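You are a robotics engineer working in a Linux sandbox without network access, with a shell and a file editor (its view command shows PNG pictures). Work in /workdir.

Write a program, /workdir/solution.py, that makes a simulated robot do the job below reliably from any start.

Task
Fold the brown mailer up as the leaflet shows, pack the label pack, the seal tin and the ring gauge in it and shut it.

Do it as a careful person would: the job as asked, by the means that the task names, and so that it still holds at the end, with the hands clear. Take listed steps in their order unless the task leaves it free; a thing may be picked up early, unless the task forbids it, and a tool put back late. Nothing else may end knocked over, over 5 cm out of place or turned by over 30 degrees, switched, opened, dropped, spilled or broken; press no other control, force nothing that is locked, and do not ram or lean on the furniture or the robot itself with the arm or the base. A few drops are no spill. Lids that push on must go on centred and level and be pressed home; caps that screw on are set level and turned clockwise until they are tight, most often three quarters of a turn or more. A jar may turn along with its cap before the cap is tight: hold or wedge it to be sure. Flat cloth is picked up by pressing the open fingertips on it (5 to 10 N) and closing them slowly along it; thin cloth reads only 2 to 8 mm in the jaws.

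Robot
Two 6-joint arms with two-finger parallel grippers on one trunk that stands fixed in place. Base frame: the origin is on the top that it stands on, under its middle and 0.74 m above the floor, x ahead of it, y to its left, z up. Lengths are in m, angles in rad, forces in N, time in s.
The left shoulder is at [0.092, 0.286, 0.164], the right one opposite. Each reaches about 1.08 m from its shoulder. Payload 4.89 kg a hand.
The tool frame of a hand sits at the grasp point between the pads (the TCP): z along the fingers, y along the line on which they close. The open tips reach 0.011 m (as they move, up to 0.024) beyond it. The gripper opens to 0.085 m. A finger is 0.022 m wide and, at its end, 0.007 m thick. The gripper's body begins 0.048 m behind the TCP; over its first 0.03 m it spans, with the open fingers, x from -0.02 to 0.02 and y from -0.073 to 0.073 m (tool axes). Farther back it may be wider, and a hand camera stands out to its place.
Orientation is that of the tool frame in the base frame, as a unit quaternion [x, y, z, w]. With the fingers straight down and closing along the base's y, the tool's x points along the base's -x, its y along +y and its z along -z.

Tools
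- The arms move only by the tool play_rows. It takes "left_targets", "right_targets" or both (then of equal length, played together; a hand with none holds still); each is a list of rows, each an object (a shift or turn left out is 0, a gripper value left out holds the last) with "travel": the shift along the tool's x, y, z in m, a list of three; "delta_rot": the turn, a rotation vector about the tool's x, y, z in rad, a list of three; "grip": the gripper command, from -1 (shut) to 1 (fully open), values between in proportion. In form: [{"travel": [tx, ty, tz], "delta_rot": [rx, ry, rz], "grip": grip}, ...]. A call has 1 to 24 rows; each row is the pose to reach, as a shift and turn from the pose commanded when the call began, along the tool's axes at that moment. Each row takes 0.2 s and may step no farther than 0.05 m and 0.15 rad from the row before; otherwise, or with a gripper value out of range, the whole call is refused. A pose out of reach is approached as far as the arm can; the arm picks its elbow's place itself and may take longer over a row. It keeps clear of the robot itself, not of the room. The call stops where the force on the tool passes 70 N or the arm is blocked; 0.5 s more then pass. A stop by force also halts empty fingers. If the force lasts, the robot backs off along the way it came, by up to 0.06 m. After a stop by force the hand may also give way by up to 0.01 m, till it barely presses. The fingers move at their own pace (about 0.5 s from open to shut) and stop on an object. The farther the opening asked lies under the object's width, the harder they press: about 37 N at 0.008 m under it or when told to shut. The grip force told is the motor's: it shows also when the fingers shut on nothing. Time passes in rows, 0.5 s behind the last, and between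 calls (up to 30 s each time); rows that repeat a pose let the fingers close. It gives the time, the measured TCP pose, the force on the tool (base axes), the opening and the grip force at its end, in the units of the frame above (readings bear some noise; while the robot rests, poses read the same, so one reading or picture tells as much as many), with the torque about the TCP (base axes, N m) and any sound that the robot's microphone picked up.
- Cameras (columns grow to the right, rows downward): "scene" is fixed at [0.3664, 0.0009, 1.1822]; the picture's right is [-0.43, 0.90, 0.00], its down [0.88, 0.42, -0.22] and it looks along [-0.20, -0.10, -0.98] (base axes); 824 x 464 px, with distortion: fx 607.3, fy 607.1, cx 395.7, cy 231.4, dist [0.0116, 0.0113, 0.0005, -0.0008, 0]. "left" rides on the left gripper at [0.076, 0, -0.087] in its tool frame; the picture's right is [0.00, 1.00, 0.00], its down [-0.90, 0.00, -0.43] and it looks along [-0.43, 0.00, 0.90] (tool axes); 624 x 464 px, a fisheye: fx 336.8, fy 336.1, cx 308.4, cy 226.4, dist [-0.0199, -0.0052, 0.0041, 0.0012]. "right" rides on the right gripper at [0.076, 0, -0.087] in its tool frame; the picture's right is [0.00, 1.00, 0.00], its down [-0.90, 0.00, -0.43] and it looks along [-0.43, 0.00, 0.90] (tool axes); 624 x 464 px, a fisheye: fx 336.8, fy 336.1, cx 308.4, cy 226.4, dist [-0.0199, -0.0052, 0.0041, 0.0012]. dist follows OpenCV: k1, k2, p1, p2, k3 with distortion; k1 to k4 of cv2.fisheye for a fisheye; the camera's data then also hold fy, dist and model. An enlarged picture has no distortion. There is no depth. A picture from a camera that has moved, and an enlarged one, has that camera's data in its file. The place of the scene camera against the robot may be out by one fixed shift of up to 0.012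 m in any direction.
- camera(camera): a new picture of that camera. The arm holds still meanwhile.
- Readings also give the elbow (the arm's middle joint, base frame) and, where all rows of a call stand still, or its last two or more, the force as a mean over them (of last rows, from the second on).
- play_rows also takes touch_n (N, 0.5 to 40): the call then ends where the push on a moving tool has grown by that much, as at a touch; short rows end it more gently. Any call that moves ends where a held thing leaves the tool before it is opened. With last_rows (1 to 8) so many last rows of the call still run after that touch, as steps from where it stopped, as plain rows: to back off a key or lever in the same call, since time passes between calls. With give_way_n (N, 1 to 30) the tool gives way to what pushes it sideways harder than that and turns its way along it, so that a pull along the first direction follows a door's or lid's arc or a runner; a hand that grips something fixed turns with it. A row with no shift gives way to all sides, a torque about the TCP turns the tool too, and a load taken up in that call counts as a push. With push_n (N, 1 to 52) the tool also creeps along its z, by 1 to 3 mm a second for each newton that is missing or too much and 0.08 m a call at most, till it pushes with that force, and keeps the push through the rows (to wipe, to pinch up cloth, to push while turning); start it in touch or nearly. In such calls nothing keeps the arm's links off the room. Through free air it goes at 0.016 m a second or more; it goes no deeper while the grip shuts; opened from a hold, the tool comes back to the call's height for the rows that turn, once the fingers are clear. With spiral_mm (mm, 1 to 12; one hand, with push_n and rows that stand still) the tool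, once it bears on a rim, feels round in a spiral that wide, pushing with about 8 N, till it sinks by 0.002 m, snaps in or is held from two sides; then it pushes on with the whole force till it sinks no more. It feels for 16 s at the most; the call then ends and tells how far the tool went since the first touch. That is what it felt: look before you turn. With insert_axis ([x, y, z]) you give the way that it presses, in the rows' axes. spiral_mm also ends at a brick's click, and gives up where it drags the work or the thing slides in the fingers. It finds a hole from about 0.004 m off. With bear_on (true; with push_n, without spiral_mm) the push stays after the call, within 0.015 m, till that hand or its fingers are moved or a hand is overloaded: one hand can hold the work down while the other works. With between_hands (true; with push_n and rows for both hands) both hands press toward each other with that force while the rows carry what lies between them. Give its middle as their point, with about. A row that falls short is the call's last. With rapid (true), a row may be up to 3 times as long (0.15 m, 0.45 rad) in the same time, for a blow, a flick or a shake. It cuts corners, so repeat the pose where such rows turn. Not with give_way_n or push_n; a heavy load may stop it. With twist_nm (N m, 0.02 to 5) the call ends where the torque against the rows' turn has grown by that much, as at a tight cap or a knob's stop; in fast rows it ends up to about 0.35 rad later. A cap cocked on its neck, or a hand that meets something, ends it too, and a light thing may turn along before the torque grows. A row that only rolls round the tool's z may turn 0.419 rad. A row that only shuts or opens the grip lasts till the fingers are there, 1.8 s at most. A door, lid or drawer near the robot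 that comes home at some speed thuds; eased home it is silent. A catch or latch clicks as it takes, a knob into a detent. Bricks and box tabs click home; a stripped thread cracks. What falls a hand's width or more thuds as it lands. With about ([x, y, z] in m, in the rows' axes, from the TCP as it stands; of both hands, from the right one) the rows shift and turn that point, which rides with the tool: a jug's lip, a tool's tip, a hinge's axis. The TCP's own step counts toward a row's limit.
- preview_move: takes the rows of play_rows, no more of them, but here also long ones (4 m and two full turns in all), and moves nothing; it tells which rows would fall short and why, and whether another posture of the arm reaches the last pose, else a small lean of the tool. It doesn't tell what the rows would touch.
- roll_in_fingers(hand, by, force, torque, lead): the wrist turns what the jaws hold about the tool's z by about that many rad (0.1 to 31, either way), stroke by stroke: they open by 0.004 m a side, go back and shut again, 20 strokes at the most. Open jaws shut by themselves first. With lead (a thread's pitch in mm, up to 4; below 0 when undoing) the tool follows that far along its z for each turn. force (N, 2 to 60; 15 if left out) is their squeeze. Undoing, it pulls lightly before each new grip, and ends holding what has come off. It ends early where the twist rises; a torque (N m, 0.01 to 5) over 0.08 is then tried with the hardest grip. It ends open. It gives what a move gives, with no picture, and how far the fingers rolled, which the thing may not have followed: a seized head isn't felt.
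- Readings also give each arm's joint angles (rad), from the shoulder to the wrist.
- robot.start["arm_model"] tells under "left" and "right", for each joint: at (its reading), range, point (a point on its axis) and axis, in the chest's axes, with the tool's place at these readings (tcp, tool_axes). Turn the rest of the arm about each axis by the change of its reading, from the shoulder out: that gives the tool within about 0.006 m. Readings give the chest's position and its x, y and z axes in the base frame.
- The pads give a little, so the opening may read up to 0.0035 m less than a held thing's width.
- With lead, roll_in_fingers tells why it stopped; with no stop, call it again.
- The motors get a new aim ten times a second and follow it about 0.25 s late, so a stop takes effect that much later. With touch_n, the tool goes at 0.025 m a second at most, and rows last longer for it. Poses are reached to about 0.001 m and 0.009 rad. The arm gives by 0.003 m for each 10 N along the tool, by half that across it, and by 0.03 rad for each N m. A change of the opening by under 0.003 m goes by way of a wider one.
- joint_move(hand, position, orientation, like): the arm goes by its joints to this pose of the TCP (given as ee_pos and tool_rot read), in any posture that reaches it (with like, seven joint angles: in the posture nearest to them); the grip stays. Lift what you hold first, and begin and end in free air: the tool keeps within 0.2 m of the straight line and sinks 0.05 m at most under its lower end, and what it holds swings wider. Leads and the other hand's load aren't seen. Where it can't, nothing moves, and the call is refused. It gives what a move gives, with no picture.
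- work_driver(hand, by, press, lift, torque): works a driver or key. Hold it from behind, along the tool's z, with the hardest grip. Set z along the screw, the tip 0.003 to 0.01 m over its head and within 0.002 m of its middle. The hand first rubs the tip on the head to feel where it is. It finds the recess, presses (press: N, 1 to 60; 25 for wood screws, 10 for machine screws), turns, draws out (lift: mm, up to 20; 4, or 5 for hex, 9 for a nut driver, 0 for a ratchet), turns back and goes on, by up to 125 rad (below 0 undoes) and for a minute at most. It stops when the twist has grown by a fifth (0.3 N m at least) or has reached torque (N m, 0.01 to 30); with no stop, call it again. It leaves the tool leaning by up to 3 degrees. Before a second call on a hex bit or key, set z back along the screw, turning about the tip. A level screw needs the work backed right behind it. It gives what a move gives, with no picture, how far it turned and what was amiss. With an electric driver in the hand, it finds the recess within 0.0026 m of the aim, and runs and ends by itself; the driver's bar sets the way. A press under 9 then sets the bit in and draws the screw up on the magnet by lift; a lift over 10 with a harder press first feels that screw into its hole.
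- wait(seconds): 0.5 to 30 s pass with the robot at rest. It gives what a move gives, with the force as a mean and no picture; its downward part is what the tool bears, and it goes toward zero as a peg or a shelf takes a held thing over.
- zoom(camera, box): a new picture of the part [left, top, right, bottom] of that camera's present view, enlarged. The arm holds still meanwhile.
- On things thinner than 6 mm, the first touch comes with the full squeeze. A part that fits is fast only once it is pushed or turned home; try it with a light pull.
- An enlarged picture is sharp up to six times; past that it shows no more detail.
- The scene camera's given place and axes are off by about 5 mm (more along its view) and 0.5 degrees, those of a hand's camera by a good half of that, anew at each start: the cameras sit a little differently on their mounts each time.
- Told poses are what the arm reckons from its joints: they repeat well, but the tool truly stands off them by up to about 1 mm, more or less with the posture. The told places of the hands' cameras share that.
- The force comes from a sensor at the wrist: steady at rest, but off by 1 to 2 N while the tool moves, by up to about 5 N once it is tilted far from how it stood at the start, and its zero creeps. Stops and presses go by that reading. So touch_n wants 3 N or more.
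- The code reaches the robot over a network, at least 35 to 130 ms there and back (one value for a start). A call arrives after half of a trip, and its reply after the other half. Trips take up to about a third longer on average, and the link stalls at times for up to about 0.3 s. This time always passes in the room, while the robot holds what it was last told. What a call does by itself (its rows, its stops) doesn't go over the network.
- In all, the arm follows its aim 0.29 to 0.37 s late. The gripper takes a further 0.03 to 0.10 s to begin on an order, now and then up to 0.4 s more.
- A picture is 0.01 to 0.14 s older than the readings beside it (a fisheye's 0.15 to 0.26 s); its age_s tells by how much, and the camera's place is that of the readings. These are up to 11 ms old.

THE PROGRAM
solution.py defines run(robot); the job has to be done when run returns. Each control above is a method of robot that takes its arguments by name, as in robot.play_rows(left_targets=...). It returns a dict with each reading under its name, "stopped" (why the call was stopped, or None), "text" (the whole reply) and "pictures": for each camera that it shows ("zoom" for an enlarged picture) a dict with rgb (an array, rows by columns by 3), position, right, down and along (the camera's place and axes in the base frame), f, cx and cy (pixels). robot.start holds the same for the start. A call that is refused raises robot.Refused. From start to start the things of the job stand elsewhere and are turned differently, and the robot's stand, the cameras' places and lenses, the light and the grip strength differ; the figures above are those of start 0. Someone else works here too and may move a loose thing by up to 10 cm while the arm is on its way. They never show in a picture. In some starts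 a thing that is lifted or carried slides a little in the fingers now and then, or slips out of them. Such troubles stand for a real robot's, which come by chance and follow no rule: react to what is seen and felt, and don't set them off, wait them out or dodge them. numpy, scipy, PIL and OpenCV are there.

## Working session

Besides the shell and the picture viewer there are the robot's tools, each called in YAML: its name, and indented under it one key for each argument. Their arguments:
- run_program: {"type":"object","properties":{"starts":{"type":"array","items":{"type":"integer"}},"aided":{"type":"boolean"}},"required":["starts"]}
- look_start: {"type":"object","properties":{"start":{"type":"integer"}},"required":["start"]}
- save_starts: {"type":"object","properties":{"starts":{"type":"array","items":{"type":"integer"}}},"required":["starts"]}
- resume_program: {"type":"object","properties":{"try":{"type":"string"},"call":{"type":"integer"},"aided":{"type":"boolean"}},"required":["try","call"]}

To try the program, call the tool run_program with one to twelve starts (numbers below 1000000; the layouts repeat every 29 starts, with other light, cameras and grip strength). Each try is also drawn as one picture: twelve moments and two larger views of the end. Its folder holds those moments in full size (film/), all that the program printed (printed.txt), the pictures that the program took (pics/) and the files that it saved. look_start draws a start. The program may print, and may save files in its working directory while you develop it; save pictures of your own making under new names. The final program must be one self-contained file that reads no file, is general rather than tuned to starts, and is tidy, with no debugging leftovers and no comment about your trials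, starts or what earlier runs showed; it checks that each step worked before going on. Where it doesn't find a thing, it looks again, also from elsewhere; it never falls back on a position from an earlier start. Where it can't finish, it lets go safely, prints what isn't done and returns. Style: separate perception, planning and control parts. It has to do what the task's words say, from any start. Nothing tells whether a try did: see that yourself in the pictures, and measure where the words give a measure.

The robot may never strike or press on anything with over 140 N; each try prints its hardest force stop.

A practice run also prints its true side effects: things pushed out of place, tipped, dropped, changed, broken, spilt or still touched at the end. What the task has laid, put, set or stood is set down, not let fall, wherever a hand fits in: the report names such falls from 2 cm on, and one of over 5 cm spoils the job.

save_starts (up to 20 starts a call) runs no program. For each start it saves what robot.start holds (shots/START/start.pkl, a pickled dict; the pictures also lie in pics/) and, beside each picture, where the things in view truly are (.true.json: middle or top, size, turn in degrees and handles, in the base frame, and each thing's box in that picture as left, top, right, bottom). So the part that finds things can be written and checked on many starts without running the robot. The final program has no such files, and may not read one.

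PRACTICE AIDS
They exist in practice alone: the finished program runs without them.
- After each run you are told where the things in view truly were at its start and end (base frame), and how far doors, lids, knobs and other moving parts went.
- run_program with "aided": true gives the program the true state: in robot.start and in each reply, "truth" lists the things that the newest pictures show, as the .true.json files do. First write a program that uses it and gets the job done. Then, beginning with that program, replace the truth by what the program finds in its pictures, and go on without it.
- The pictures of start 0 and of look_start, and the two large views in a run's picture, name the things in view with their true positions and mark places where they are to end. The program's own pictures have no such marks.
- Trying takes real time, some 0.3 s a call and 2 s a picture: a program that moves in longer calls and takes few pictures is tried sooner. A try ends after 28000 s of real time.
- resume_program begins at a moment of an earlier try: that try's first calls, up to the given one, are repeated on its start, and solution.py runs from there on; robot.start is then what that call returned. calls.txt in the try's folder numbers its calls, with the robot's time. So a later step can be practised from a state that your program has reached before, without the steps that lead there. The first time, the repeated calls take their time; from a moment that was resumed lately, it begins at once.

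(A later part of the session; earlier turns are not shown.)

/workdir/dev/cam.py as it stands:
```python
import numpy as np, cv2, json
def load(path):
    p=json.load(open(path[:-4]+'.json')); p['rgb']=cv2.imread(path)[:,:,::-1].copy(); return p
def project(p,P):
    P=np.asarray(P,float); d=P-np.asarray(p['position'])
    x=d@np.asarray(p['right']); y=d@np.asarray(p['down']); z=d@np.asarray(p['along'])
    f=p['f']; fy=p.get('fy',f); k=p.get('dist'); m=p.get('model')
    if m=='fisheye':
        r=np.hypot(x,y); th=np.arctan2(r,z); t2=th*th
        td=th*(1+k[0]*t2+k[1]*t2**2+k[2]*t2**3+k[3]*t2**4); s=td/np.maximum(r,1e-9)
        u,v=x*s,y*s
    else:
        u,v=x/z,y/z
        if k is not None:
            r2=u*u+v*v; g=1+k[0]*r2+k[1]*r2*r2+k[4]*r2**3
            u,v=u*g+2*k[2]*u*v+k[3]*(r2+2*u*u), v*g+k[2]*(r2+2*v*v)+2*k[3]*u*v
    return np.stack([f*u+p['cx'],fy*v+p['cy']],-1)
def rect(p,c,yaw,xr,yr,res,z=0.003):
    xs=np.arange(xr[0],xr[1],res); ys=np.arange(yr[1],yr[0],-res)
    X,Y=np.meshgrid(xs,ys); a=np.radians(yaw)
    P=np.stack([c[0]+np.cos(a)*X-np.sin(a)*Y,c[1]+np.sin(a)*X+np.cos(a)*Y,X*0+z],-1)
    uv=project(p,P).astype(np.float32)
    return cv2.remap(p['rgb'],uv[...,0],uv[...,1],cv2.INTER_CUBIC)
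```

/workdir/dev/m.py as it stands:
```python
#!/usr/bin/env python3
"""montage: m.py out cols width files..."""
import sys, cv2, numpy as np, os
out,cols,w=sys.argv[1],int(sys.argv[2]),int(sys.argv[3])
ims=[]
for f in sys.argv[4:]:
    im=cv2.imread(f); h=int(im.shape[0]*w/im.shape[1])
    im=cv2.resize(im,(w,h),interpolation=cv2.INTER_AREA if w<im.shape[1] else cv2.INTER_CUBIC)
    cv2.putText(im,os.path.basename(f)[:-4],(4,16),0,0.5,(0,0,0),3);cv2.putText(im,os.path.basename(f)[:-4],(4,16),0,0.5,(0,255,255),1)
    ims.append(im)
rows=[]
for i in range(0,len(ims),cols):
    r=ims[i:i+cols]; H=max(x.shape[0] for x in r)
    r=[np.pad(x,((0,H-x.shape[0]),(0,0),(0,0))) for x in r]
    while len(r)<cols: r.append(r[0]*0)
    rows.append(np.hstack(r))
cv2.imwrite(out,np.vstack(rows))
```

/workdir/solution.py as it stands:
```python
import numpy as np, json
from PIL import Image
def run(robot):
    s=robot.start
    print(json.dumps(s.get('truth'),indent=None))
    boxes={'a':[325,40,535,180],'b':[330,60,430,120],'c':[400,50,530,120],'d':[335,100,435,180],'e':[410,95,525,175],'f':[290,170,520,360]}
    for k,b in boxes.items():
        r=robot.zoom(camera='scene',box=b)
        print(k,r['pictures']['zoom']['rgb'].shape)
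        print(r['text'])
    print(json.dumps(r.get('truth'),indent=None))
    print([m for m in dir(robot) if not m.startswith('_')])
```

View /workdir/view/a.png

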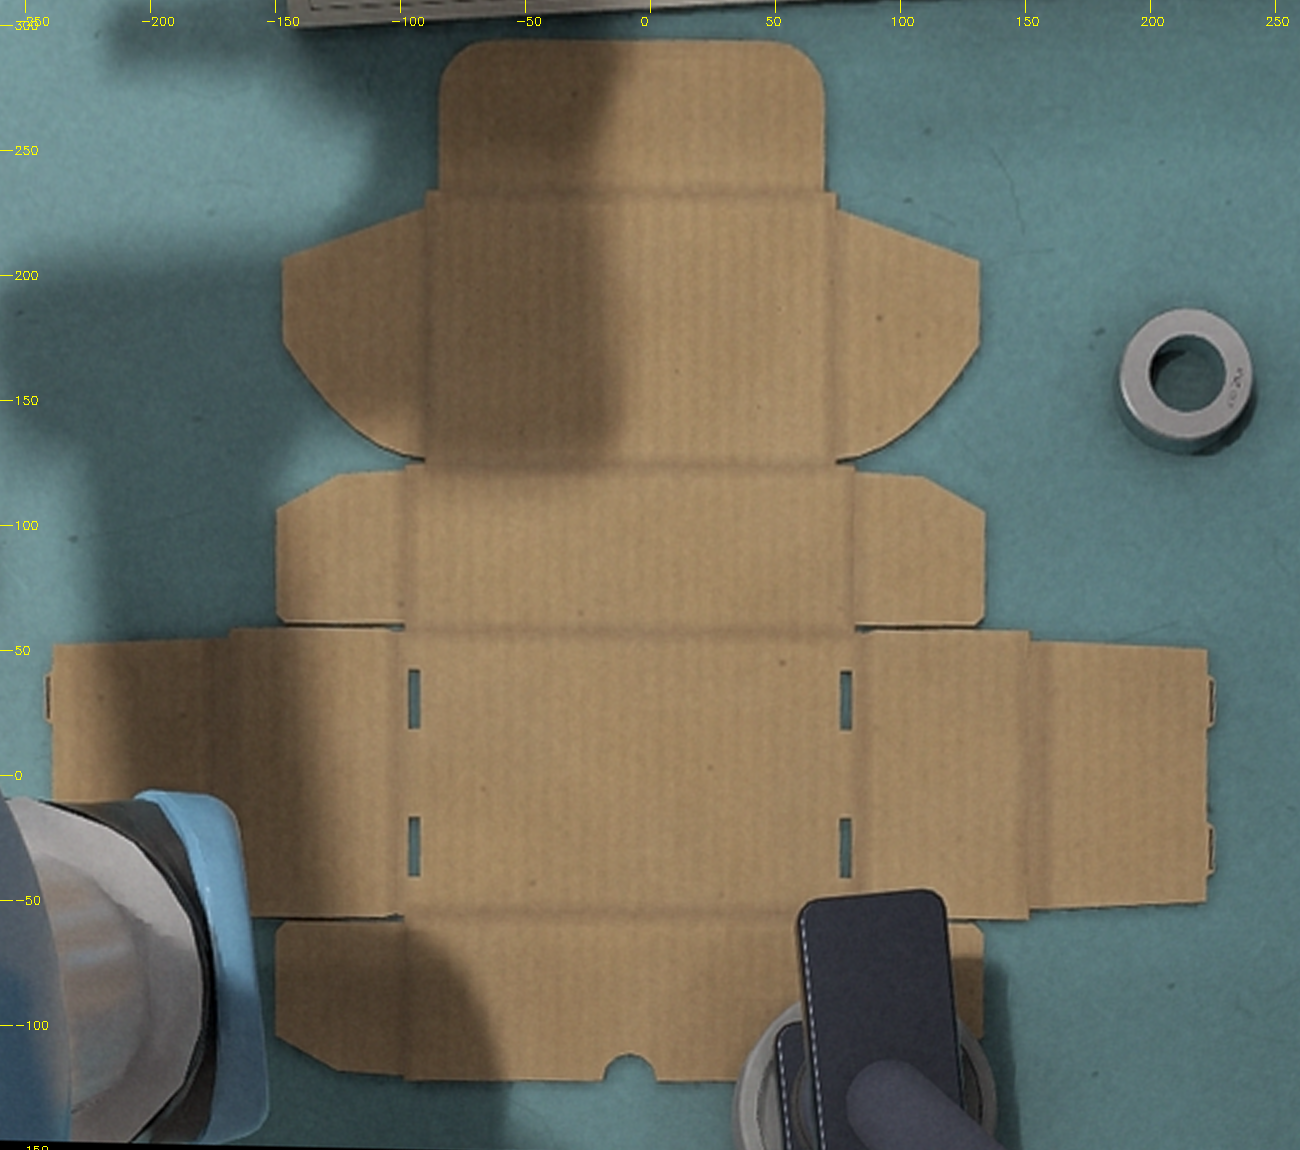

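```bash
cd /workdir
cat > dev/lib0.py <<'E'
import numpy as np, json, cv2
from scipy.spatial.transform import Rotation as Rot, Slerp
np.set_printoptions(precision=4, suppress=True, linewidth=200)
def T_(R=np.eye(3),p=(0,0,0)):
    T=np.eye(4); T[:3,:3]=R; T[:3,3]=p; return T
def unit(v): v=np.asarray(v,float); return v/np.linalg.norm(v)
def rot(ax,deg): return Rot.from_rotvec(unit(ax)*np.radians(deg)).as_matrix()
def frame(z,x):
    z=unit(z); x=np.asarray(x,float); x=unit(x-z*(x@z)); return np.column_stack([x,np.cross(z,x),z])
def interp(A,B,t):
    r=Rot.from_matrix(A[:3,:3].T@B[:3,:3]).as_rotvec()
    return T_(A[:3,:3]@Rot.from_rotvec(r*t).as_matrix(),A[:3,3]*(1-t)+B[:3,3]*t)
def dist(A,B): return np.linalg.norm(A[:3,3]-B[:3,3]),Rot.from_matrix(A[:3,:3].T@B[:3,:3]).magnitude()
H=('left','right')
class Rig:
    def __init__(s,robot):
        s.r=robot; s.last=robot.start; s.cmd={h:s.meas(h) for h in H}; s.grip={h:1.0 for h in H}; s.truth={}; s.n=0; s.note(robot.start)
    def meas(s,h): return T_(Rot.from_quat(s.last[h+'_tool_rot']).as_matrix(),s.last[h+'_ee_pos'])
    def force(s,h): return np.array(s.last[h+'_ft_force'])
    def note(s,r):
        if 'left_ee_pos' in r or 'right_ee_pos' in r: s.last={**s.last,**r}
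        t=r.get('truth')
        if t:
            s.seen=[]
            for th in (t['things'] if isinstance(t,dict) else t): s.truth[th['name']]=th; s.seen.append(th['name'])
        return r
    def call(s,name,**k):
        s.n+=1; return s.note(getattr(s.r,name)(**k))
    def jm(s,h,T,**k):
        r=s.call('joint_move',hand=h,position=T[:3,3].tolist(),orientation=Rot.from_matrix(T[:3,:3]).as_quat().tolist(),**k)
        s.cmd[h]=T.copy(); return r
    def path(s,left=None,right=None,step=0.04,astep=0.14,hold=0,**k):
        """each: list of (T,grip) waypoints"""
        W={h:w for h,w in zip(H,(left,right)) if w is not None}
        n=max(len(w) for w in W.values()); rows={h:[] for h in W}; cur={h:(s.cmd[h],s.grip[h]) for h in W}
        for i in range(n):
            nx={}
            for h,w in W.items():
                e=w[min(i,len(w)-1)]; T,g=e if isinstance(e,tuple) else (e,None)
                nx[h]=(cur[h][0] if T is None else T,cur[h][1] if g is None else g)
            m=max(1,*[int(np.ceil(max(dist(cur[h][0],nx[h][0])[0]/step,dist(cur[h][0],nx[h][0])[1]/astep)-1e-6)) for h in W])
            for h in W:
                for j in range(1,m+1): rows[h].append((interp(cur[h][0],nx[h][0],j/m),cur[h][1]+(nx[h][1]-cur[h][1])*j/m))
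            cur=nx
        for h in W: rows[h]+=[rows[h][-1]]*hold
        N=len(next(iter(rows.values())))
        for a in range(0,N,24):
            arg={}
            for h in W:
                inv=np.linalg.inv(s.cmd[h]); L=[]
                for T,g in rows[h][a:a+24]:
                    D=inv@T; L.append({'travel':D[:3,3].tolist(),'delta_rot':Rot.from_matrix(D[:3,:3]).as_rotvec().tolist(),'grip':float(np.clip(g,-1,1))})
                arg[h+'_targets']=L
            r=s.call('play_rows',**arg,**k)
            for h in W: s.cmd[h],s.grip[h]=rows[h][a:a+24][-1]
            if r['stopped']:
                print('STOP',s.n,r['stopped'])
                for h in W: s.cmd[h]=s.meas(h)
                break
        return r
    def M(s):
        m=s.truth['brown mailer']; return T_(rot((0,0,1),m['yaw']),[m['centre'][0],m['centre'][1],0])
    def angles(s): return {n[13:]:s.truth[n]['now'] for n in s.seen if n.startswith('brown mailer ') and 'now' in s.truth[n]}
def gw(w): return w/0.085*2-1
E
cat > dev/e1.py <<'E'
def run(robot):
    R=Rig(robot); M=R.M()
    P=lambda p,z,x: M@T_(frame(z,x),np.array(p)/1000)
    r=R.jm('left',P((60,0,150),(-0.4,0,-1),(0,1,0))); print(r['text'],r.keys())
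    r=R.path(left=[(P((40,0,60),(-0.4,0,-1),(0,1,0)),-1)],hold=3); print(r['text'],r.keys(),r['pictures'].keys()); print(R.seen)
    r=R.path(left=[(P((40,0,0),(-0.4,0,-1),(0,1,0)),-1)],touch_n=4); print(r['text'])
    r=R.call('wait',seconds=0.5); print(r['text'])
    r=R.call('camera',camera='scene'); print(r['text']); print(R.seen)
    r=R.call('preview_move',right_targets=[{'travel':[0.3,0.4,0.1]}]); print(r)
E
cat > dev/b <<'E'
#!/bin/bash
cd /workdir; cat "$@" > solution.py; python3 -m py_compile solution.py
E
chmod +x dev/b; dev/b dev/lib0.py dev/e1.py
```

```text
(no output)
```

run_program:
  starts: [16]
  aided: true

```text
start 16: the program ran to its end; ended at 8 s after 6 calls; force stops 0; side effects: sample mailer is still touched; picture: runs/005_start16/film.png
truly, at the start (base frame, m): brown mailer middle [0.331, -0.148, 0.002], turned 81.0 degrees; label pack middle [0.18, -0.611, 0.008], turned -157.0 degrees; brown mailer inside top [0.327, -0.147, 0.003], turned 81.0 degrees; seal tin middle [0.328, 0.189, 0.008], turned 92.0 degrees; ring gauge middle [0.15, 0.08, 0.008], turned 18.0 degrees; brown mailer right front ear middle [0.436, -0.047, 0.002], turned to -0.0 degrees (shut 90.0, open 0.0); brown mailer right outer wall middle [0.35, -0.022, 0.002], turned to -0.0 degrees (shut 90.0, open 0.0); brown mailer front wall middle [0.42, -0.161, 0.002], turned to 0.0 degrees (shut 90.0, open 0.0); brown mailer right wall top middle [0.356, 0.014, 0.002], turned to 0.0 degrees (shut 90.0, open 0.0); brown mailer right inner wall middle [0.361, 0.05, 0.002], turned to 0.0 degrees (shut 90.0, open 0.0); brown mailer left front ear middle [0.402, -0.275, 0.002], turned to -0.0 degrees (shut 90.0, open 0.0); brown mailer left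 inner wall middle [0.301, -0.345, 0.002], turned to 0.0 degrees (shut 90.0, open 0.0); brown mailer right back ear middle [0.261, -0.021, 0.002], turned to 0.0 degrees (shut 90.0, open 0.0); brown mailer left wall top middle [0.307, -0.31, 0.002], turned to 0.0 degrees (shut 90.0, open 0.0); brown mailer left outer wall middle [0.312, -0.273, 0.002], turned to -0.0 degrees (shut 90.0, open 0.0); brown mailer back wall middle [0.242, -0.134, 0.002], turned to -0.0 degrees (shut 90.0, open 0.0)
truly, at the end (base frame, m): brown mailer middle [0.331, -0.148, 0.002], turned 81.0 degrees; label pack middle [0.18, -0.611, 0.008], turned -157.0 degrees; brown mailer inside top [0.327, -0.147, 0.003], turned 81.0 degrees; seal tin middle [0.328, 0.189, 0.008], turned 92.0 degrees; ring gauge middle [0.15, 0.08, 0.008], turned 18.0 degrees; brown mailer right outer wall middle [0.35, -0.022, 0.002], turned to 0.0 degrees (shut 90.0, open 0.0); brown mailer back wall middle [0.242, -0.134, 0.002], turned to -0.0 degrees (shut 90.0, open 0.0); brown mailer front wall middle [0.42, -0.161, 0.002], turned to 0.0 degrees (shut 90.0, open 0.0); brown mailer right back ear middle [0.261, -0.021, 0.002], turned to 0.0 degrees (shut 90.0, open 0.0); brown mailer right front ear middle [0.436, -0.047, 0.002], turned to 0.0 degrees (shut 90.0, open 0.0); brown mailer right wall top middle [0.356, 0.014, 0.002], turned to -0.0 degrees (shut 90.0, open 0.0); brown mailer right inner wall middle [0.361, 0.05, 0.002], turned to -0.0 degrees (shut 90.0, open 0.0); brown mailer left outer wall middle [0.312, -0.273, 0.002], turned to 0.0 degrees (shut 90.0, open 0.0); brown mailer left back ear middle [0.226, -0.248, 0.002], turned to 0.0 degrees (shut 90.0, open 0.0); brown mailer left front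 ear middle [0.402, -0.275, 0.002], turned to -0.0 degrees (shut 90.0, open 0.0); brown mailer lid middle [0.155, -0.121, 0.002], turned to 0.0 degrees (shut 90.0, open 0.0)
truly, parts that move: brown mailer right front ear turns from 90 (shut) to 0 (open) degrees: -0 at the start, -0 to -0 on the way, 0 at the end; brown mailer right outer wall turns from 90 (shut) to 0 (open) degrees: -0 at the start, -0 to -0 on the way, 0 at the end; brown mailer front wall turns from 90 (shut) to 0 (open) degrees: 0 at the start, 0 to 0 on the way, 0 at the end; brown mailer right wall top turns from 90 (shut) to 0 (open) degrees: 0 at the start, 0 to 0 on the way, -0 at the end; brown mailer right inner wall turns from 90 (shut) to 0 (open) degrees: 0 at the start, 0 to 0 on the way, -0 at the end; brown mailer left front ear turns from 90 (shut) to 0 (open) degrees: -0 at the start, -0 to -0 on the way, -0 at the end; brown mailer left inner wall turns from 90 (shut) to 0 (open) degrees: 0 at the start, 0 to 0 on the way, 0 at the end; brown mailer right back ear turns from 90 (shut) to 0 (open) degrees: 0 at the start, 0 to 0 on the way, 0 at the end
, 0.052, 0.016], 'yaw': 92.0, 'tilt': 0, 'foot_top_z': [0.0, 0.016]}, {'name': 'ring gauge', 'centre': [0.15, 0.08, 0.008], 'size': [0.053, 0.053, 0.016], 'yaw': 18.0, 'tilt': 0, 'foot_top_z': [0.0, 0.016]}, {'name': 'brown mailer right outer wall', 'centre': [0.35, -0.022, 0.002], 'moves': 'turns', 'axis': [0.99, -0.15, 0.0], 'pivot': [0.345, -0.055, 0.002], 'now': 0.0, 'shut_open': [90.0, 0.0]}, {'name': 'brown mailer back wall', 'centre': [0.242, -0.134, 0.002], 'moves': 'turns', 'axis': [0.15, 0.99, 0.0], 'pivot': [0.275, -0.139, 0.002], 'now': -0.0, 'shut_open': [90.0, 0.0]}, {'name': 'brown mailer front wall', 'centre': [0.42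, -0.161, 0.002], 'moves': 'turns', 'axis': [-0.15, -0.99, 0.0], 'pivot': [0.387, -0.156, 0.002], 'now': 0.0, 'shut_open': [90.0, 0.0]}, {'name': 'brown mailer right back ear', 'centre': [0.261, -0.021, 0.002], 'handles': [[0.268, -0.002, 0.002]], 'moves': 'turns', 'axis': [0.99, -0.15, 0.0], 'pivot': [0.255, -0.045, 0.002], 'now': 0.0, 'shut_open': [90.0, 0.0]}, {'name': 'brown mailer right front ear', 'centre': [0.436, -0.047, 0.002], 'handles': [[0.435, -0.027, 0.002]], 'moves': 'turns', 'axis': [0.99, -0.15, 0.0], 'pivot': [0.434, -0.072, 0.002], 'now': 0.0, 'shut_open': [90.0, 0.0]}, {'name': 'brown mailer right wall top', 'centre': [0.356, 0.014, 0.002], 'moves': 'turns', 'axis': [0.99, -0.15, 0.0], 'pivot': [0.355, 0.011, 0.002], 'now': -0.0, 'shut_open': [90.0, 0.0]}, {'name': 'brown mailer right inner wall', 'centre': [0.361, 0.05, 0.002], 'handles': [[0.365, 0.075, 0.002]], 'moves': 'turns', 'axis': [0.99, -0.15, 0.0], 'pivot': [0.356, 0.018, 0.002], 'now': -0.0, 'shut_open': [90.0, 0.0]}, {'name': 'brown mailer left outer wall', 'centre': [0.312, -0.273, 0.002], 'moves': 'turns', 'axis': [-0.99, 0.15, 0.0], 'pivot': [0.317, -0.24, 0.002], 'now': 0.0, 'shut_open': [90.0, 0.0]}, {'name': 'brown mailer left back ear', 'centre': [0.226, -0.248, 0.002], 'handles': [[0.227, -0.268, 0.002]], 'moves': 'turns', 'axis': [-0.99, 0.15, 0.0], 'pivot': [0.228, -0.223, 0.002], 'now': 0.0, 'shut_open': [90.0, 0.0]}, {'name': 'brown mailer left front ear', 'centre': [0.402, -0.275, 0.002], 'handles': [[0.395, -0.293, 0.002]], 'moves': 'turns', 'axis': [-0.99, 0.15, 0.0], 'pivot': [0.408, -0.25, 0.002], 'now': -0.0, 'shut_open': [90.0, 0.0]}, {'name': 'brown mailer lid', 'centre': [0.155, -0.121, 0.002], 'moves': 'turns', 'axis': [0.15, 0.99, 0.0], 'pivot': [0.209, -0.129, 0.002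], 'now': 0.0, 'shut_open': [90.0, 0.0]}], 'pictures': {}}
```

```bash
cd /workdir; cut -c1-900 runs/005_start16/printed.txt | grep -v -e '^right_' -e '^chest'; ls runs/005_start16/pics runs/005_start16
```

```text
time: 1.8
left_ee_pos: [0.3406, -0.0888, 0.1504]
left_tool_rot: [0.077, 0.979, -0.187, -0.017]
left_ft_force: [0.1, -0.2, -0.6]
left_torque: [-0.02, 0.02, -0.02]
left_grip_width: 0.0851
left_finger_force: 0.1
left_joint angles: [0.695, 0.183, 0.0, 2.002, 2.386, 1.246, 0.571]
left_elbow: [0.1152, 0.365, 0.582]
time: 3.8
left_ee_pos: [0.3368, -0.1082, 0.0596]
left_tool_rot: [0.077, 0.979, -0.189, -0.014]
left_ft_force: [-0.1, -0.1, 0.2]
left_mean force: [0.0, -0.07, -0.19]
left_torque: [0.02, 0.0, 0.0]
left_grip_width: 0.0
left_finger_force: 16.3
left_joint angles: [0.73, 0.374, 0.0, 2.056, 2.648, 1.255, 0.606]
left_elbow: [0.171, 0.311, 0.5599]
left joints allow a turn about the tool's z of: [3.665, -2.443]
['brown mailer', 'label pack', 'brown mailer inside', 'seal tin', 'ring gauge', 'brown mailer right outer wall', 'brown mailer back wall', 'brown mailer front wall', 'brown mailer right back ear', 'brown mailer right front ear', 'brown mailer right wall top', 'brown mailer right inner wall', 'brown mailer left outer wall', 'brown mailer left back ear', 'brown mailer left front ear', 'brown mailer lid']
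STOP 3 stopped in row 2 (left hand): the force on the tool changed by as much as was asked; the commanded pose now lies on the row's line, as far along as the tool got
time: 6.2
left_ee_pos: [0.3369, -0.1083, 0.0263]
left_tool_rot: [0.077, 0.979, -0.189, -0.014]
left_ft_force: [-0.6, -0.1, 1.3]
left_torque: [-0.04, -0.04, 0.02]
left_grip_width: 0.0
left_finger_force: 16.5
left_joint angles: [0.73, 0.443, 0.0, 2.073, 2.735, 1.253, 0.606]
left_elbow: [0.1911, 0.2928, 0.5479]
left joints allow a turn about the tool's z of: [3.665, -2.443]
stopped in row 2 (left hand): the force on the tool changed by as much as was asked; the commanded pose now lies on the row's line, as far along as the tool got
time: 7.4
left_ee_pos: [0.3369, -0.1083, 0.0264]
left_tool_rot: [0.077, 0.979, -0.189, -0.014]
left_ft_force: [-0.5, 0.2, 0.9]
left_mean force: [-0.54, 0.0, 1.13]
left_torque: [-0.09, -0.07, 0.02]
left_grip_width: 0.0
left_finger_force: 16.7
left_joint angles: [0.73, 0.443, 0.0, 2.075, 2.735, 1.253, 0.606]
left_elbow: [0.1911, 0.2928, 0.5479]
taken
['brown mailer', 'label pack', 'brown mailer inside', 'seal tin', 'ring gauge', 'brown mailer right outer wall', 'brown mailer back wall', 'brown mailer front wall', 'brown mailer right back ear', 'brown mailer right front ear', 'brown mailer right wall top', 'brown mailer right inner wall', 'brown mailer left outer wall', 'brown mailer left back ear', 'brown mailer left front ear', 'brown mailer lid']
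{'stopped': None, 'text': 'every row is in reach', 'every row is in reach': '', 'truth': [{'name': 'brown mailer', 'centre': [0.331, -0.148, 0.002], 'size': [0.186, 0.113, 0.003], 'yaw': 81.0, 'tilt': 0, 'foot_top_z': [0.0, 0.003]}, {'name': 'label pack', 'centre': [0.18, -0.611, 0.008], 'size': [0.085, 0.052, 0.016], 'yaw': -157.0, 'tilt': 0, 'foot_top_z': [0.0, 0.016]}, {'name': 'brown mailer inside', 'top': [0.327, -0.147, 0.003], 'size': [0.142, 0.086], 'yaw': 81.0}, {'name': 'seal tin', 'centre': [0.328, 0.189, 0.008], 'size': [0.052, 0.052, 0.016], 'yaw': 92.0, 'tilt': 0, 'foot_top_z': [0.0, 0.016]}, {'name': 'ring gauge', 'centre': [0.15, 0.08, 0.008], 'size': [0.053, 0.053, 0.016], 'yaw': 18.0, 'tilt': 0, 'foot_top_z': [0.0, 0.016]}, {'name': 'brown mailer right outer wall', 'centre': [0.35, -0.022, 0.002], 'moves': 'turns', 'axis': [0.99, -0.15, 0.0], 'pivot': [0.345, -0.055, 0.
runs/005_start16:
calls.txt
film
film.png
pics
printed.txt
solution.py

runs/005_start16/pics:
000_left.json
000_left.png
000_right.json
000_right.png
000_scene.json
000_scene.png
006_scene.json
006_scene.png
```

```bash
cd /workdir; pip list 2>/dev/null | head -50; which gcc g++ clang; cat >> dev/lib0.py <<'E'
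def tipT(p,z,x,L=24.0):
    """TCP pose in M (m) for a tip-centre at p (mm)"""
    Rm=frame(z,x); return T_(Rm,(np.array(p,float)-Rm[:,2]*L)/1000)
def snap(R,name,c,size=0.25,cam='scene'):
    p=R.r.start['pictures']['scene'] if 'scene' in R.r.start.get('pictures',{}) else None
    if p is None:
        if not hasattr(R,'sc'): R.sc=R.call('camera',camera='scene')['pictures']['scene']
        p=R.sc
    d=np.array(c)-p['position']; z=d@p['along']; u=p['cx']+p['f']*(d@p['right'])/z; v=p['cy']+p['f']*(d@p['down'])/z; h=p['f']*size/z/2
    r=R.call('zoom',camera='scene',box=[int(max(0,u-h*1.77)),int(max(0,v-h)),int(min(824,u+h*1.77)),int(min(464,v+h))])
    return r
E
cat > dev/e2.py <<'E'
def run(robot):
    R=Rig(robot); M=R.M()
    def log(t):
        m=R.truth['brown mailer']
        print(t,R.n,'t',R.last['time'],'F',M[:3,:3].T@R.force('right'),'FL',M[:3,:3].T@R.force('left'),{k:v for k,v in R.angles().items() if abs(v)>0.5},m['centre'],m['yaw'],m['tilt'])
    zl,xl=(-0.7,-0.3,-1),(0,1,0)
    R.jm('left',M@tipT((50,30,100),zl,xl))
    R.path(left=[(M@tipT((50,30,15),zl,xl),-1)],hold=2)
    R.path(left=[M@tipT((50,30,0),zl,xl)],touch_n=8); log('hold')
    z,x=(0,0,-1),(0,-1,0)
    R.jm('right',M@tipT((-45,-140,100),z,x))
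    R.path(right=[(M@tipT((-45,-140,1),z,x),-1)],hold=2); log('down')
    R.path(right=[M@tipT((-45,-125,1),z,x)],touch_n=3); log('touch')
    p=np.linalg.inv(M)@R.meas('right'); print(p[:3,3])
    y0=p[1,3]*1000+11; r0=-56.5-y0-0.5
    def at(a,r=r0): a=np.radians(a); return M@tipT((-45,-56.5-r*np.cos(a)-11,1+r*np.sin(a)),z,x)
    for a in(5,15,30,45):
        R.path(right=[at(b) for b in np.arange(max(a-15,0),a+1,5)[1:]],hold=1); log('arc%d'%a)
    snap(R,'a',M[:3,3])
    def push(a):
        # tip corner on outer face at radius 50
        a=np.radians(a); return M@tipT((-45,-56.5-50*np.cos(a)-1.5*np.sin(a)-11,1.5+50*np.sin(a)-1.5*np.cos(a)),z,x)
    R.path(right=[at(45,r0+15)]); R.call('wait',seconds=1); log('rel45')
    R.path(right=[at(0,r0+15),push(10)]); log('under')
    for top in(60,90,110):
        R.path(right=[push(b) for b in np.arange(10,top+1,10)],hold=2); log('push%d'%top)
        snap(R,'a',M[:3,3])
        R.path(right=[push(b) for b in np.arange(top,9,-10)],hold=2); log('back')
        R.call('wait',seconds=5); log('wait')
E
dev/b dev/lib0.py dev/e2.py
```

```text
which: no gcc in (/usr/local/sbin:/usr/local/bin:/usr/sbin:/usr/bin:/sbin:/bin)
which: no g++ in (/usr/local/sbin:/usr/local/bin:/usr/sbin:/usr/bin:/sbin:/bin)
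which: no clang in (/usr/local/sbin:/usr/local/bin:/usr/sbin:/usr/bin:/sbin:/bin)
```

run_program:
  starts: [16]
  aided: true

```text
start 16: the program ran to its end; ended at 58 s after 26 calls; force stops 0; side effects: sample mailer is still touched; picture: runs/006_start16/film.png
truly, at the start (base frame, m): brown mailer middle [0.331, -0.148, 0.002], turned 81.0 degrees; label pack middle [0.18, -0.611, 0.008], turned -157.0 degrees; brown mailer inside top [0.327, -0.147, 0.003], turned 81.0 degrees; seal tin middle [0.328, 0.189, 0.008], turned 92.0 degrees; ring gauge middle [0.15, 0.08, 0.008], turned 18.0 degrees; brown mailer right front ear middle [0.436, -0.047, 0.002], turned to -0.0 degrees (shut 90.0, open 0.0); brown mailer right outer wall middle [0.35, -0.022, 0.002], turned to -0.0 degrees (shut 90.0, open 0.0); brown mailer front wall middle [0.42, -0.161, 0.002], turned to 0.0 degrees (shut 90.0, open 0.0); brown mailer right wall top middle [0.356, 0.014, 0.002], turned to 0.0 degrees (shut 90.0, open 0.0); brown mailer right inner wall middle [0.361, 0.05, 0.002], turned to 0.0 degrees (shut 90.0, open 0.0); brown mailer left front ear middle [0.402, -0.275, 0.002], turned to -0.0 degrees (shut 90.0, open 0.0); brown mailer left inner wall middle [0.301, -0.345, 0.002], turned to 0.0 degrees (shut 90.0, open 0.0); brown mailer right back ear middle [0.261, -0.021, 0.002], turned to 0.0 degrees (shut 90.0, open 0.0); brown mailer left wall top middle [0.307, -0.31, 0.002], turned to 0.0 degrees (shut 90.0, open 0.0); brown mailer left outer wall middle [0.312, -0.273, 0.002], turned to -0.0 degrees (shut 90.0, open 0.0); brown mailer back wall middle [0.242, -0.134, 0.002], turned to -0.0 degrees (shut 90.0, open 0.0)
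truly, at the end (base frame, m): brown mailer middle [0.326, -0.147, 0.002], turned 80.0 degrees; label pack middle [0.18, -0.611, 0.008], turned -157.0 degrees; brown mailer inside top [0.322, -0.146, 0.003], turned 80.0 degrees; seal tin middle [0.328, 0.189, 0.008], turned 92.0 degrees; ring gauge middle [0.15, 0.08, 0.008], turned 18.0 degrees; brown mailer front wall middle [0.415, -0.162, 0.002], turned to 0.1 degrees (shut 90.0, open 0.0); brown mailer right outer wall middle [0.348, -0.022, 0.002], turned to 0.0 degrees (shut 90.0, open 0.0); brown mailer right back ear middle [0.259, -0.018, 0.002], turned to 0.0 degrees (shut 90.0, open 0.0); brown mailer left front ear middle [0.394, -0.275, 0.002], turned to -0.0 degrees (shut 90.0, open 0.0); brown mailer back wall middle [0.238, -0.131, 0.002], turned to 0.0 degrees (shut 90.0, open 0.0); brown mailer right wall top middle [0.355, 0.015, 0.002], turned to 0.0 degrees (shut 90.0, open 0.0); brown mailer right front ear middle [0.434, -0.049, 0.002], turned to -0.0 degrees (shut 90.0, open 0.0); brown mailer right inner wall middle [0.361, 0.05, 0.002], turned to -0.0 degrees (shut 90.0, open 0.0); brown mailer left outer wall middle [0.304, -0.272, 0.002], turned to 0.0 degrees (shut 90.0, open 0.0); brown mailer right lid wing middle [0.169, -0.01, 0.002], turned to 0.0 degrees (shut 90.0, open 0.0); brown mailer lid middle [0.151, -0.116, 0.002], turned to -0.0 degrees (shut 90.0, open 0.0)
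truly, parts that move: brown mailer right front ear turns from 90 (shut) to 0 (open) degrees: -0 at the start, -0 to -0 on the way, -0 at the end; brown mailer right outer wall turns from 90 (shut) to 0 (open) degrees: -0 at the start, -0 to -0 on the way, 0 at the end; brown mailer front wall turns from 90 (shut) to 0 (open) degrees: 0 at the start, 0 to 0.1 on the way, 0.1 at the end; brown mailer right wall top turns from 90 (shut) to 0 (open) degrees: 0 at the start, 0 to 0 on the way, 0 at the end; brown mailer right inner wall turns from 90 (shut) to 0 (open) degrees: 0 at the start, 0 to 0 on the way, -0 at the end; brown mailer left front ear turns from 90 (shut) to 0 (open) degrees: -0 at the start, -0 to -0 on the way, -0 at the end; brown mailer left inner wall turns from 90 (shut) to 0 (open) degrees: 0 at the start, 0 to 0 on the way, 0 at the end; brown mailer right back ear turns from 90 (shut) to 0 (open) degrees: 0 at the start, 0 to 0 on the way, 0 at the end
STOP 3 stopped in row 1 (left hand): the force on the tool changed by as much as was asked; the commanded pose now lies on the row's line, as far along as the tool got
hold 3 t 5.9 F [-0.6757 -0.2083 -0.1   ] FL [-0.5202  0.7276  2.9   ] {} [0.331, -0.148, 0.002] 81.0 0
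down 5 t 11.4 F [-0.5564  0.3169  0.2   ] FL [-0.1877  1.1852  2.6   ] {} [0.331, -0.148, 0.002] 81.0 0
STOP 6 stopped in row 1 (right hand): the force on the tool changed by as much as was asked; the commanded pose now lies on the row's line, as far along as the tool got
touch 6 t 12.7 F [-0.0675 -0.2132 -0.2   ] FL [1.1481 1.7005 0.9   ] {} [0.326, -0.147, 0.002] 80.0 0
[-0.045  -0.1334  0.0256]
arc5 7 t 13.9 F [-0.1663 -0.2288 -0.1   ] FL [0.9144 1.2585 0.5   ] {} [0.326, -0.147, 0.002] 80.0 0
arc15 8 t 15.5 F [ 0.0831  0.1144 -0.6   ] FL [0.8831 1.4561 0.7   ] {} [0.326, -0.147, 0.002] 80.0 0
arc30 9 t 17.1 F [-0.3794 -0.1613 -0.6   ] FL [0.9457 1.061  0.5   ] {} [0.326, -0.147, 0.002] 80.0 0
arc45 10 t 18.7 F [-0.4313 -0.4733 -0.5   ] FL [1.0131 1.2742 0.5   ] {} [0.326, -0.147, 0.002] 80.0 0
rel45 13 t 21.4 F [-0.1144  0.0831 -0.7   ] FL [1.0444 1.0766 0.5   ] {} [0.326, -0.147, 0.002] 80.0 0
under 14 t 22.8 F [-0.3325 -0.4576 -0.1   ] FL [0.4205 1.1803 0.4   ] {} [0.326, -0.147, 0.002] 80.0 0
push60 15 t 25.2 F [-0.4469 -0.3745 -0.6   ] FL [0.8576 0.3383 0.5   ] {} [0.326, -0.147, 0.002] 80.0 0
back 17 t 27.7 F [-0.2132  0.0675 -0.2   ] FL [0.9613 0.9622 0.6   ] {} [0.326, -0.147, 0.002] 80.0 0
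wait 18 t 33.3 F [-0.0831 -0.1144  0.2   ] FL [0.6963 0.7178 0.6   ] {} [0.326, -0.147, 0.002] 80.0 0
push90 19 t 36.3 F [-0.4156 -0.5721 -0.3   ] FL [0.4831 0.7852 0.6   ] {} [0.326, -0.147, 0.002] 80.0 0
back 21 t 39.4 F [-0.3119  0.0518 -0.2   ] FL [0.4831 0.7852 0.7   ] {} [0.326, -0.147, 0.002] 80.0 0
wait 22 t 45.0 F [-0.2963 -0.0469 -0.1   ] FL [0.5506 0.9984 0.4   ] {} [0.326, -0.147, 0.002] 80.0 0
push110 23 t 48.4 F [ 0.0675  0.2132 -0.5   ] FL [0.5819 0.8009 0.3   ] {} [0.326, -0.147, 0.002] 80.0 0
back 25 t 51.9 F [-0.1819 -0.1301 -0.3   ] FL [0.6494 1.0141 0.3   ] {} [0.326, -0.147, 0.002] 80.0 0
wait 26 t 57.5 F [ 0.2445 -0.265  -0.2   ] FL [0.8782 0.8478 0.1   ] {} [0.326, -0.147, 0.002] 80.0 0
```

```bash
cd /workdir; cat > dev/e2.py <<'E'
def run(robot):
    R=Rig(robot); M=R.M()
    def log(t):
        m=R.truth['brown mailer']
        print(t,R.n,'F',np.round(M[:3,:3].T@R.force('right'),1),'FL',np.round(M[:3,:3].T@R.force('left'),1),{k:v for k,v in R.angles().items() if abs(v)>0.5},m['centre'],m['yaw'],m['tilt'])
    zl,xl=(-0.7,-0.3,-1),(0,1,0)
    z,x=(0,0,-1),(0,-1,0)
    R.jm('left',M@tipT((20,30,100),zl,xl))
    R.jm('right',M@tipT((-45,-140,100),z,x))
    R.path(left=[(M@tipT((20,30,15),zl,xl),-1)],right=[(M@tipT((-45,-140,1),z,x),-1)],hold=2)
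    R.path(left=[M@tipT((20,30,4),zl,xl)],hold=2); log('hold')
    for y in (-134,-133,-132):
        R.path(right=[M@tipT((-45,y,1),z,x)],hold=1); log('touch%d'%y)
    r0=132-11-56.5
    def at(a,r=r0): a=np.radians(a); return M@tipT((-45,-56.5-r*np.cos(a)-11,1+r*np.sin(a)),z,x)
    for a in(15,30,45):
        R.path(right=[at(b) for b in np.arange(max(a-15,0),a+1,5)[1:]],hold=1); log('arc%d'%a)
    snap(R,'a',M[:3,3])
    def push(a):
        a=np.radians(a); return M@tipT((-45,-56.5-50*np.cos(a)-1.5*np.sin(a)-11,1.5+50*np.sin(a)-1.5*np.cos(a)),z,x)
    R.path(right=[at(45,r0+15)]); log('rel45')
    R.path(right=[at(0,r0+15),push(10)]); log('under')
    for top in(60,90,110):
        R.path(right=[push(b) for b in np.arange(10,top+1,20)]+[push(top)],hold=2); log('push%d'%top)
        R.path(right=[push(b) for b in np.arange(top,9,-20)[1:]]+[push(10)]); log('back')
    R.call('wait',seconds=5); log('wait')
    snap(R,'a',M[:3,3])
E
dev/b dev/lib0.py dev/e2.py
```

```text
(no output)
```

run_program:
  starts: [16]
  aided: true

```text
start 16: the program ran to its end; ended at 38 s after 21 calls; force stops 0; side effects: sample mailer is still touched; picture: runs/007_start16/film.png
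truly, at the start (base frame, m): brown mailer middle [0.331, -0.148, 0.002], turned 81.0 degrees; label pack middle [0.18, -0.611, 0.008], turned -157.0 degrees; brown mailer inside top [0.327, -0.147, 0.003], turned 81.0 degrees; seal tin middle [0.328, 0.189, 0.008], turned 92.0 degrees; ring gauge middle [0.15, 0.08, 0.008], turned 18.0 degrees; brown mailer right front ear middle [0.436, -0.047, 0.002], turned to -0.0 degrees (shut 90.0, open 0.0); brown mailer right outer wall middle [0.35, -0.022, 0.002], turned to -0.0 degrees (shut 90.0, open 0.0); brown mailer front wall middle [0.42, -0.161, 0.002], turned to 0.0 degrees (shut 90.0, open 0.0); brown mailer right wall top middle [0.356, 0.014, 0.002], turned to 0.0 degrees (shut 90.0, open 0.0); brown mailer right inner wall middle [0.361, 0.05, 0.002], turned to 0.0 degrees (shut 90.0, open 0.0); brown mailer left front ear middle [0.402, -0.275, 0.002], turned to -0.0 degrees (shut 90.0, open 0.0); brown mailer left inner wall middle [0.301, -0.345, 0.002], turned to 0.0 degrees (shut 90.0, open 0.0); brown mailer right back ear middle [0.261, -0.021, 0.002], turned to 0.0 degrees (shut 90.0, open 0.0); brown mailer left wall top middle [0.307, -0.31, 0.002], turned to 0.0 degrees (shut 90.0, open 0.0); brown mailer left outer wall middle [0.312, -0.273, 0.002], turned to -0.0 degrees (shut 90.0, open 0.0); brown mailer back wall middle [0.242, -0.134, 0.002], turned to -0.0 degrees (shut 90.0, open 0.0)
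truly, at the end (base frame, m): brown mailer middle [0.317, -0.144, 0.002], turned 78.0 degrees; label pack middle [0.18, -0.611, 0.008], turned -157.0 degrees; brown mailer inside top [0.313, -0.144, 0.003], turned 78.0 degrees; seal tin middle [0.328, 0.189, 0.008], turned 92.0 degrees; ring gauge middle [0.15, 0.08, 0.008], turned 18.0 degrees; brown mailer front wall middle [0.404, -0.163, 0.005], turned to 5.4 degrees (shut 90.0, open 0.0); brown mailer back wall middle [0.229, -0.125, 0.002], turned to 0.0 degrees (shut 90.0, open 0.0); brown mailer left front ear middle [0.379, -0.276, 0.005], turned to -0.0 degrees (shut 90.0, open 0.0); brown mailer right outer wall middle [0.344, -0.02, 0.002], turned to 0.0 degrees (shut 90.0, open 0.0); brown mailer right back ear middle [0.254, -0.013, 0.002], turned to 0.1 degrees (shut 90.0, open 0.0); brown mailer right wall top middle [0.351, 0.016, 0.002], turned to -0.0 degrees (shut 90.0, open 0.0); brown mailer right front ear middle [0.428, -0.051, 0.005], turned to -0.0 degrees (shut 90.0, open 0.0); brown mailer lid middle [0.142, -0.107, 0.002], turned to -0.0 degrees (shut 90.0, open 0.0); brown mailer left outer wall middle [0.29, -0.269, 0.002], turned to 0.0 degrees (shut 90.0, open 0.0); brown mailer left back ear middle [0.206, -0.238, 0.002], turned to 0.0 degrees (shut 90.0, open 0.0); brown mailer right inner wall middle [0.359, 0.051, 0.002], turned to -0.0 degrees (shut 90.0, open 0.0)
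truly, parts that move: brown mailer right front ear turns from 90 (shut) to 0 (open) degrees: -0 at the start, -0 to -0 on the way, -0 at the end; brown mailer right outer wall turns from 90 (shut) to 0 (open) degrees: -0 at the start, -0 to 0.6 on the way, 0 at the end; brown mailer front wall turns from 90 (shut) to 0 (open) degrees: 0 at the start, 0 to 12.1 on the way, 5.4 at the end; brown mailer right wall top turns from 90 (shut) to 0 (open) degrees: 0 at the start, 0 to 0 on the way, -0 at the end; brown mailer right inner wall turns from 90 (shut) to 0 (open) degrees: 0 at the start, 0 to 0 on the way, -0 at the end; brown mailer left front ear turns from 90 (shut) to 0 (open) degrees: -0 at the start, -0 to -0 on the way, -0 at the end; brown mailer left inner wall turns from 90 (shut) to 0 (open) degrees: 0 at the start, 0 to 0 on the way, 0 at the end; brown mailer right back ear turns from 90 (shut) to 0 (open) degrees: 0 at the start, 0 to 0.1 on the way, 0.1 at the end
hold 4 F [-0.2 -0.2 -0.5] FL [-0.1  1.1  5.3] {} [0.331, -0.148, 0.002] 81.0 0
touch-134 5 F [-0.5 -2.9  0.1] FL [0.1 1.3 5.2] {} [0.331, -0.148, 0.002] 81.0 0
touch-133 6 F [-1.9 -4.5  0.1] FL [0.6 2.8 5.6] {} [0.331, -0.148, 0.002] 81.0 0
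touch-132 7 F [-2.2 -5.2 -0.1] FL [0.7 3.2 5.9] {} [0.33, -0.148, 0.002] 81.0 0
arc15 8 F [-3.2 -7.4 -1.5] FL [1.1 4.4 7.8] {'back wall': 3.2, 'front wall': 5.7} [0.329, -0.148, 0.005] 81.0 3
arc30 9 F [ -4.8 -11.3  -0.5] FL [2.1 7.5 9.2] {'back wall': 6.1, 'front wall': 12.1, 'right outer wall': 0.6, 'left outer wall': 0.6} [0.328, -0.148, 0.008] 80.0 6
arc45 10 F [ 0.1 -0.2  0. ] FL [1.8 3.9 5.8] {'front wall': 4.8} [0.328, -0.148, 0.002] 80.0 0
rel45 12 F [-0.2  0.2 -0.5] FL [2.1 3.9 5.9] {'front wall': 4.8} [0.328, -0.148, 0.002] 80.0 0
under 13 F [-2.2 -6.2  0.5] FL [1.7 3.9 4.4] {'front wall': 6.5} [0.319, -0.145, 0.002] 78.0 0
push60 14 F [-0.3 -0.6 -0.8] FL [1.3 4.3 5.4] {'front wall': 6.7} [0.317, -0.144, 0.002] 78.0 0
back 15 F [-0.  -0.6  0.9] FL [1.2 4.2 5. ] {'front wall': 5.4} [0.317, -0.144, 0.002] 78.0 0
push90 16 F [-0.2 -0.4 -0.4] FL [1.7 3.5 5.4] {'front wall': 5.4} [0.317, -0.144, 0.002] 78.0 0
back 17 F [-0.   0.1  0.4] FL [1.1 3.7 5.6] {'front wall': 5.4} [0.317, -0.144, 0.002] 78.0 0
push110 18 F [-0.3 -0.2 -0.1] FL [1.2 3.1 5.5] {'front wall': 5.4} [0.317, -0.144, 0.002] 78.0 0
back 19 F [ 0.  -0.1 -0.3] FL [0.5 2.9 5.5] {'front wall': 5.4} [0.317, -0.144, 0.002] 78.0 0
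wait 20 F [-0.1 -0.1 -0.2] FL [0.7 2.4 5.6] {'front wall': 5.4} [0.317, -0.144, 0.002] 78.0 0
```

```bash
cd /workdir; cat > dev/e2.py <<'E'
def run(robot):
    R=Rig(robot); M=R.M()
    def log(t):
        m=R.truth['brown mailer']
        print(t,np.round(M[:3,:3].T@R.force('right'),1),np.round(M[:3,:3].T@R.force('left'),1),{k:v for k,v in R.angles().items() if abs(v)>0.5},m['centre'],m['yaw'],m['tilt'])
    zl,xl=(-0.7,-0.8,-1),(-1,1,0)
    z,x=(0,0,-1),(-1,0,0)
    R.jm('left',M@tipT((20,-30,100),zl,xl))
    R.jm('right',M@tipT((-45,-160,100),z,x))
    R.path(left=[(M@tipT((20,-30,18),zl,xl),-1)],right=[(M@tipT((-45,-140,0.5),z,x),-1)],hold=2)
    R.path(left=[M@tipT((20,-30,0),zl,xl)],hold=2); log('hold')
    for y in (-130,-127):
        R.path(right=[M@tipT((-45,y,0.5),z,x)],hold=1); log('touch%d'%y)
    r0=127-7-56.5
    def pose(yy,zz,tilt):
        zt=np.array([0,np.sin(np.radians(tilt)),-np.cos(np.radians(tilt))]); n=np.array([0,-zt[2],zt[1]])
        return M@tipT(np.array([-45,yy,zz])-7*n,zt,x)
    def at(a,r=r0,lag=0): 
        t=min(a*1.5,30); a=np.radians(a); return pose(-56.5-r*np.cos(a),0.5+r*np.sin(a),t)
    for a in(10,20,30):
        R.path(right=[at(a-5),at(a)],hold=1); log('arc%d'%a)
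    R.path(right=[at(30,r0+15)]); log('rel30')
    def push(a,r=52):
        a=np.radians(a); return pose(-56.5-r*np.cos(a)-1.5*np.sin(a),1.5+r*np.sin(a)-1.5*np.cos(a),30)
    R.path(right=[at(10,r0+15),push(12)]); log('under')
    lo=12
    for top in(45,60,75,90,105,120):
        R.path(right=[push(b) for b in np.arange(lo,top,15)]+[push(top)],hold=2); log('push%d'%top)
        if top==90: snap(R,'a',M[:3,3])
        lo=max(12,top-45)
        R.path(right=[push(b) for b in np.arange(top,lo,-15)[1:]]+[push(lo)]); log('back')
    R.call('wait',seconds=10); log('wait')
    snap(R,'a',M[:3,3])
E
dev/b dev/lib0.py dev/e2.py; sed -i "s/print('STOP',s.n,r\['stopped'\])/print('STOP',s.n,r['stopped'][:110])/" dev/lib0.py
```

```text
(no output)
```

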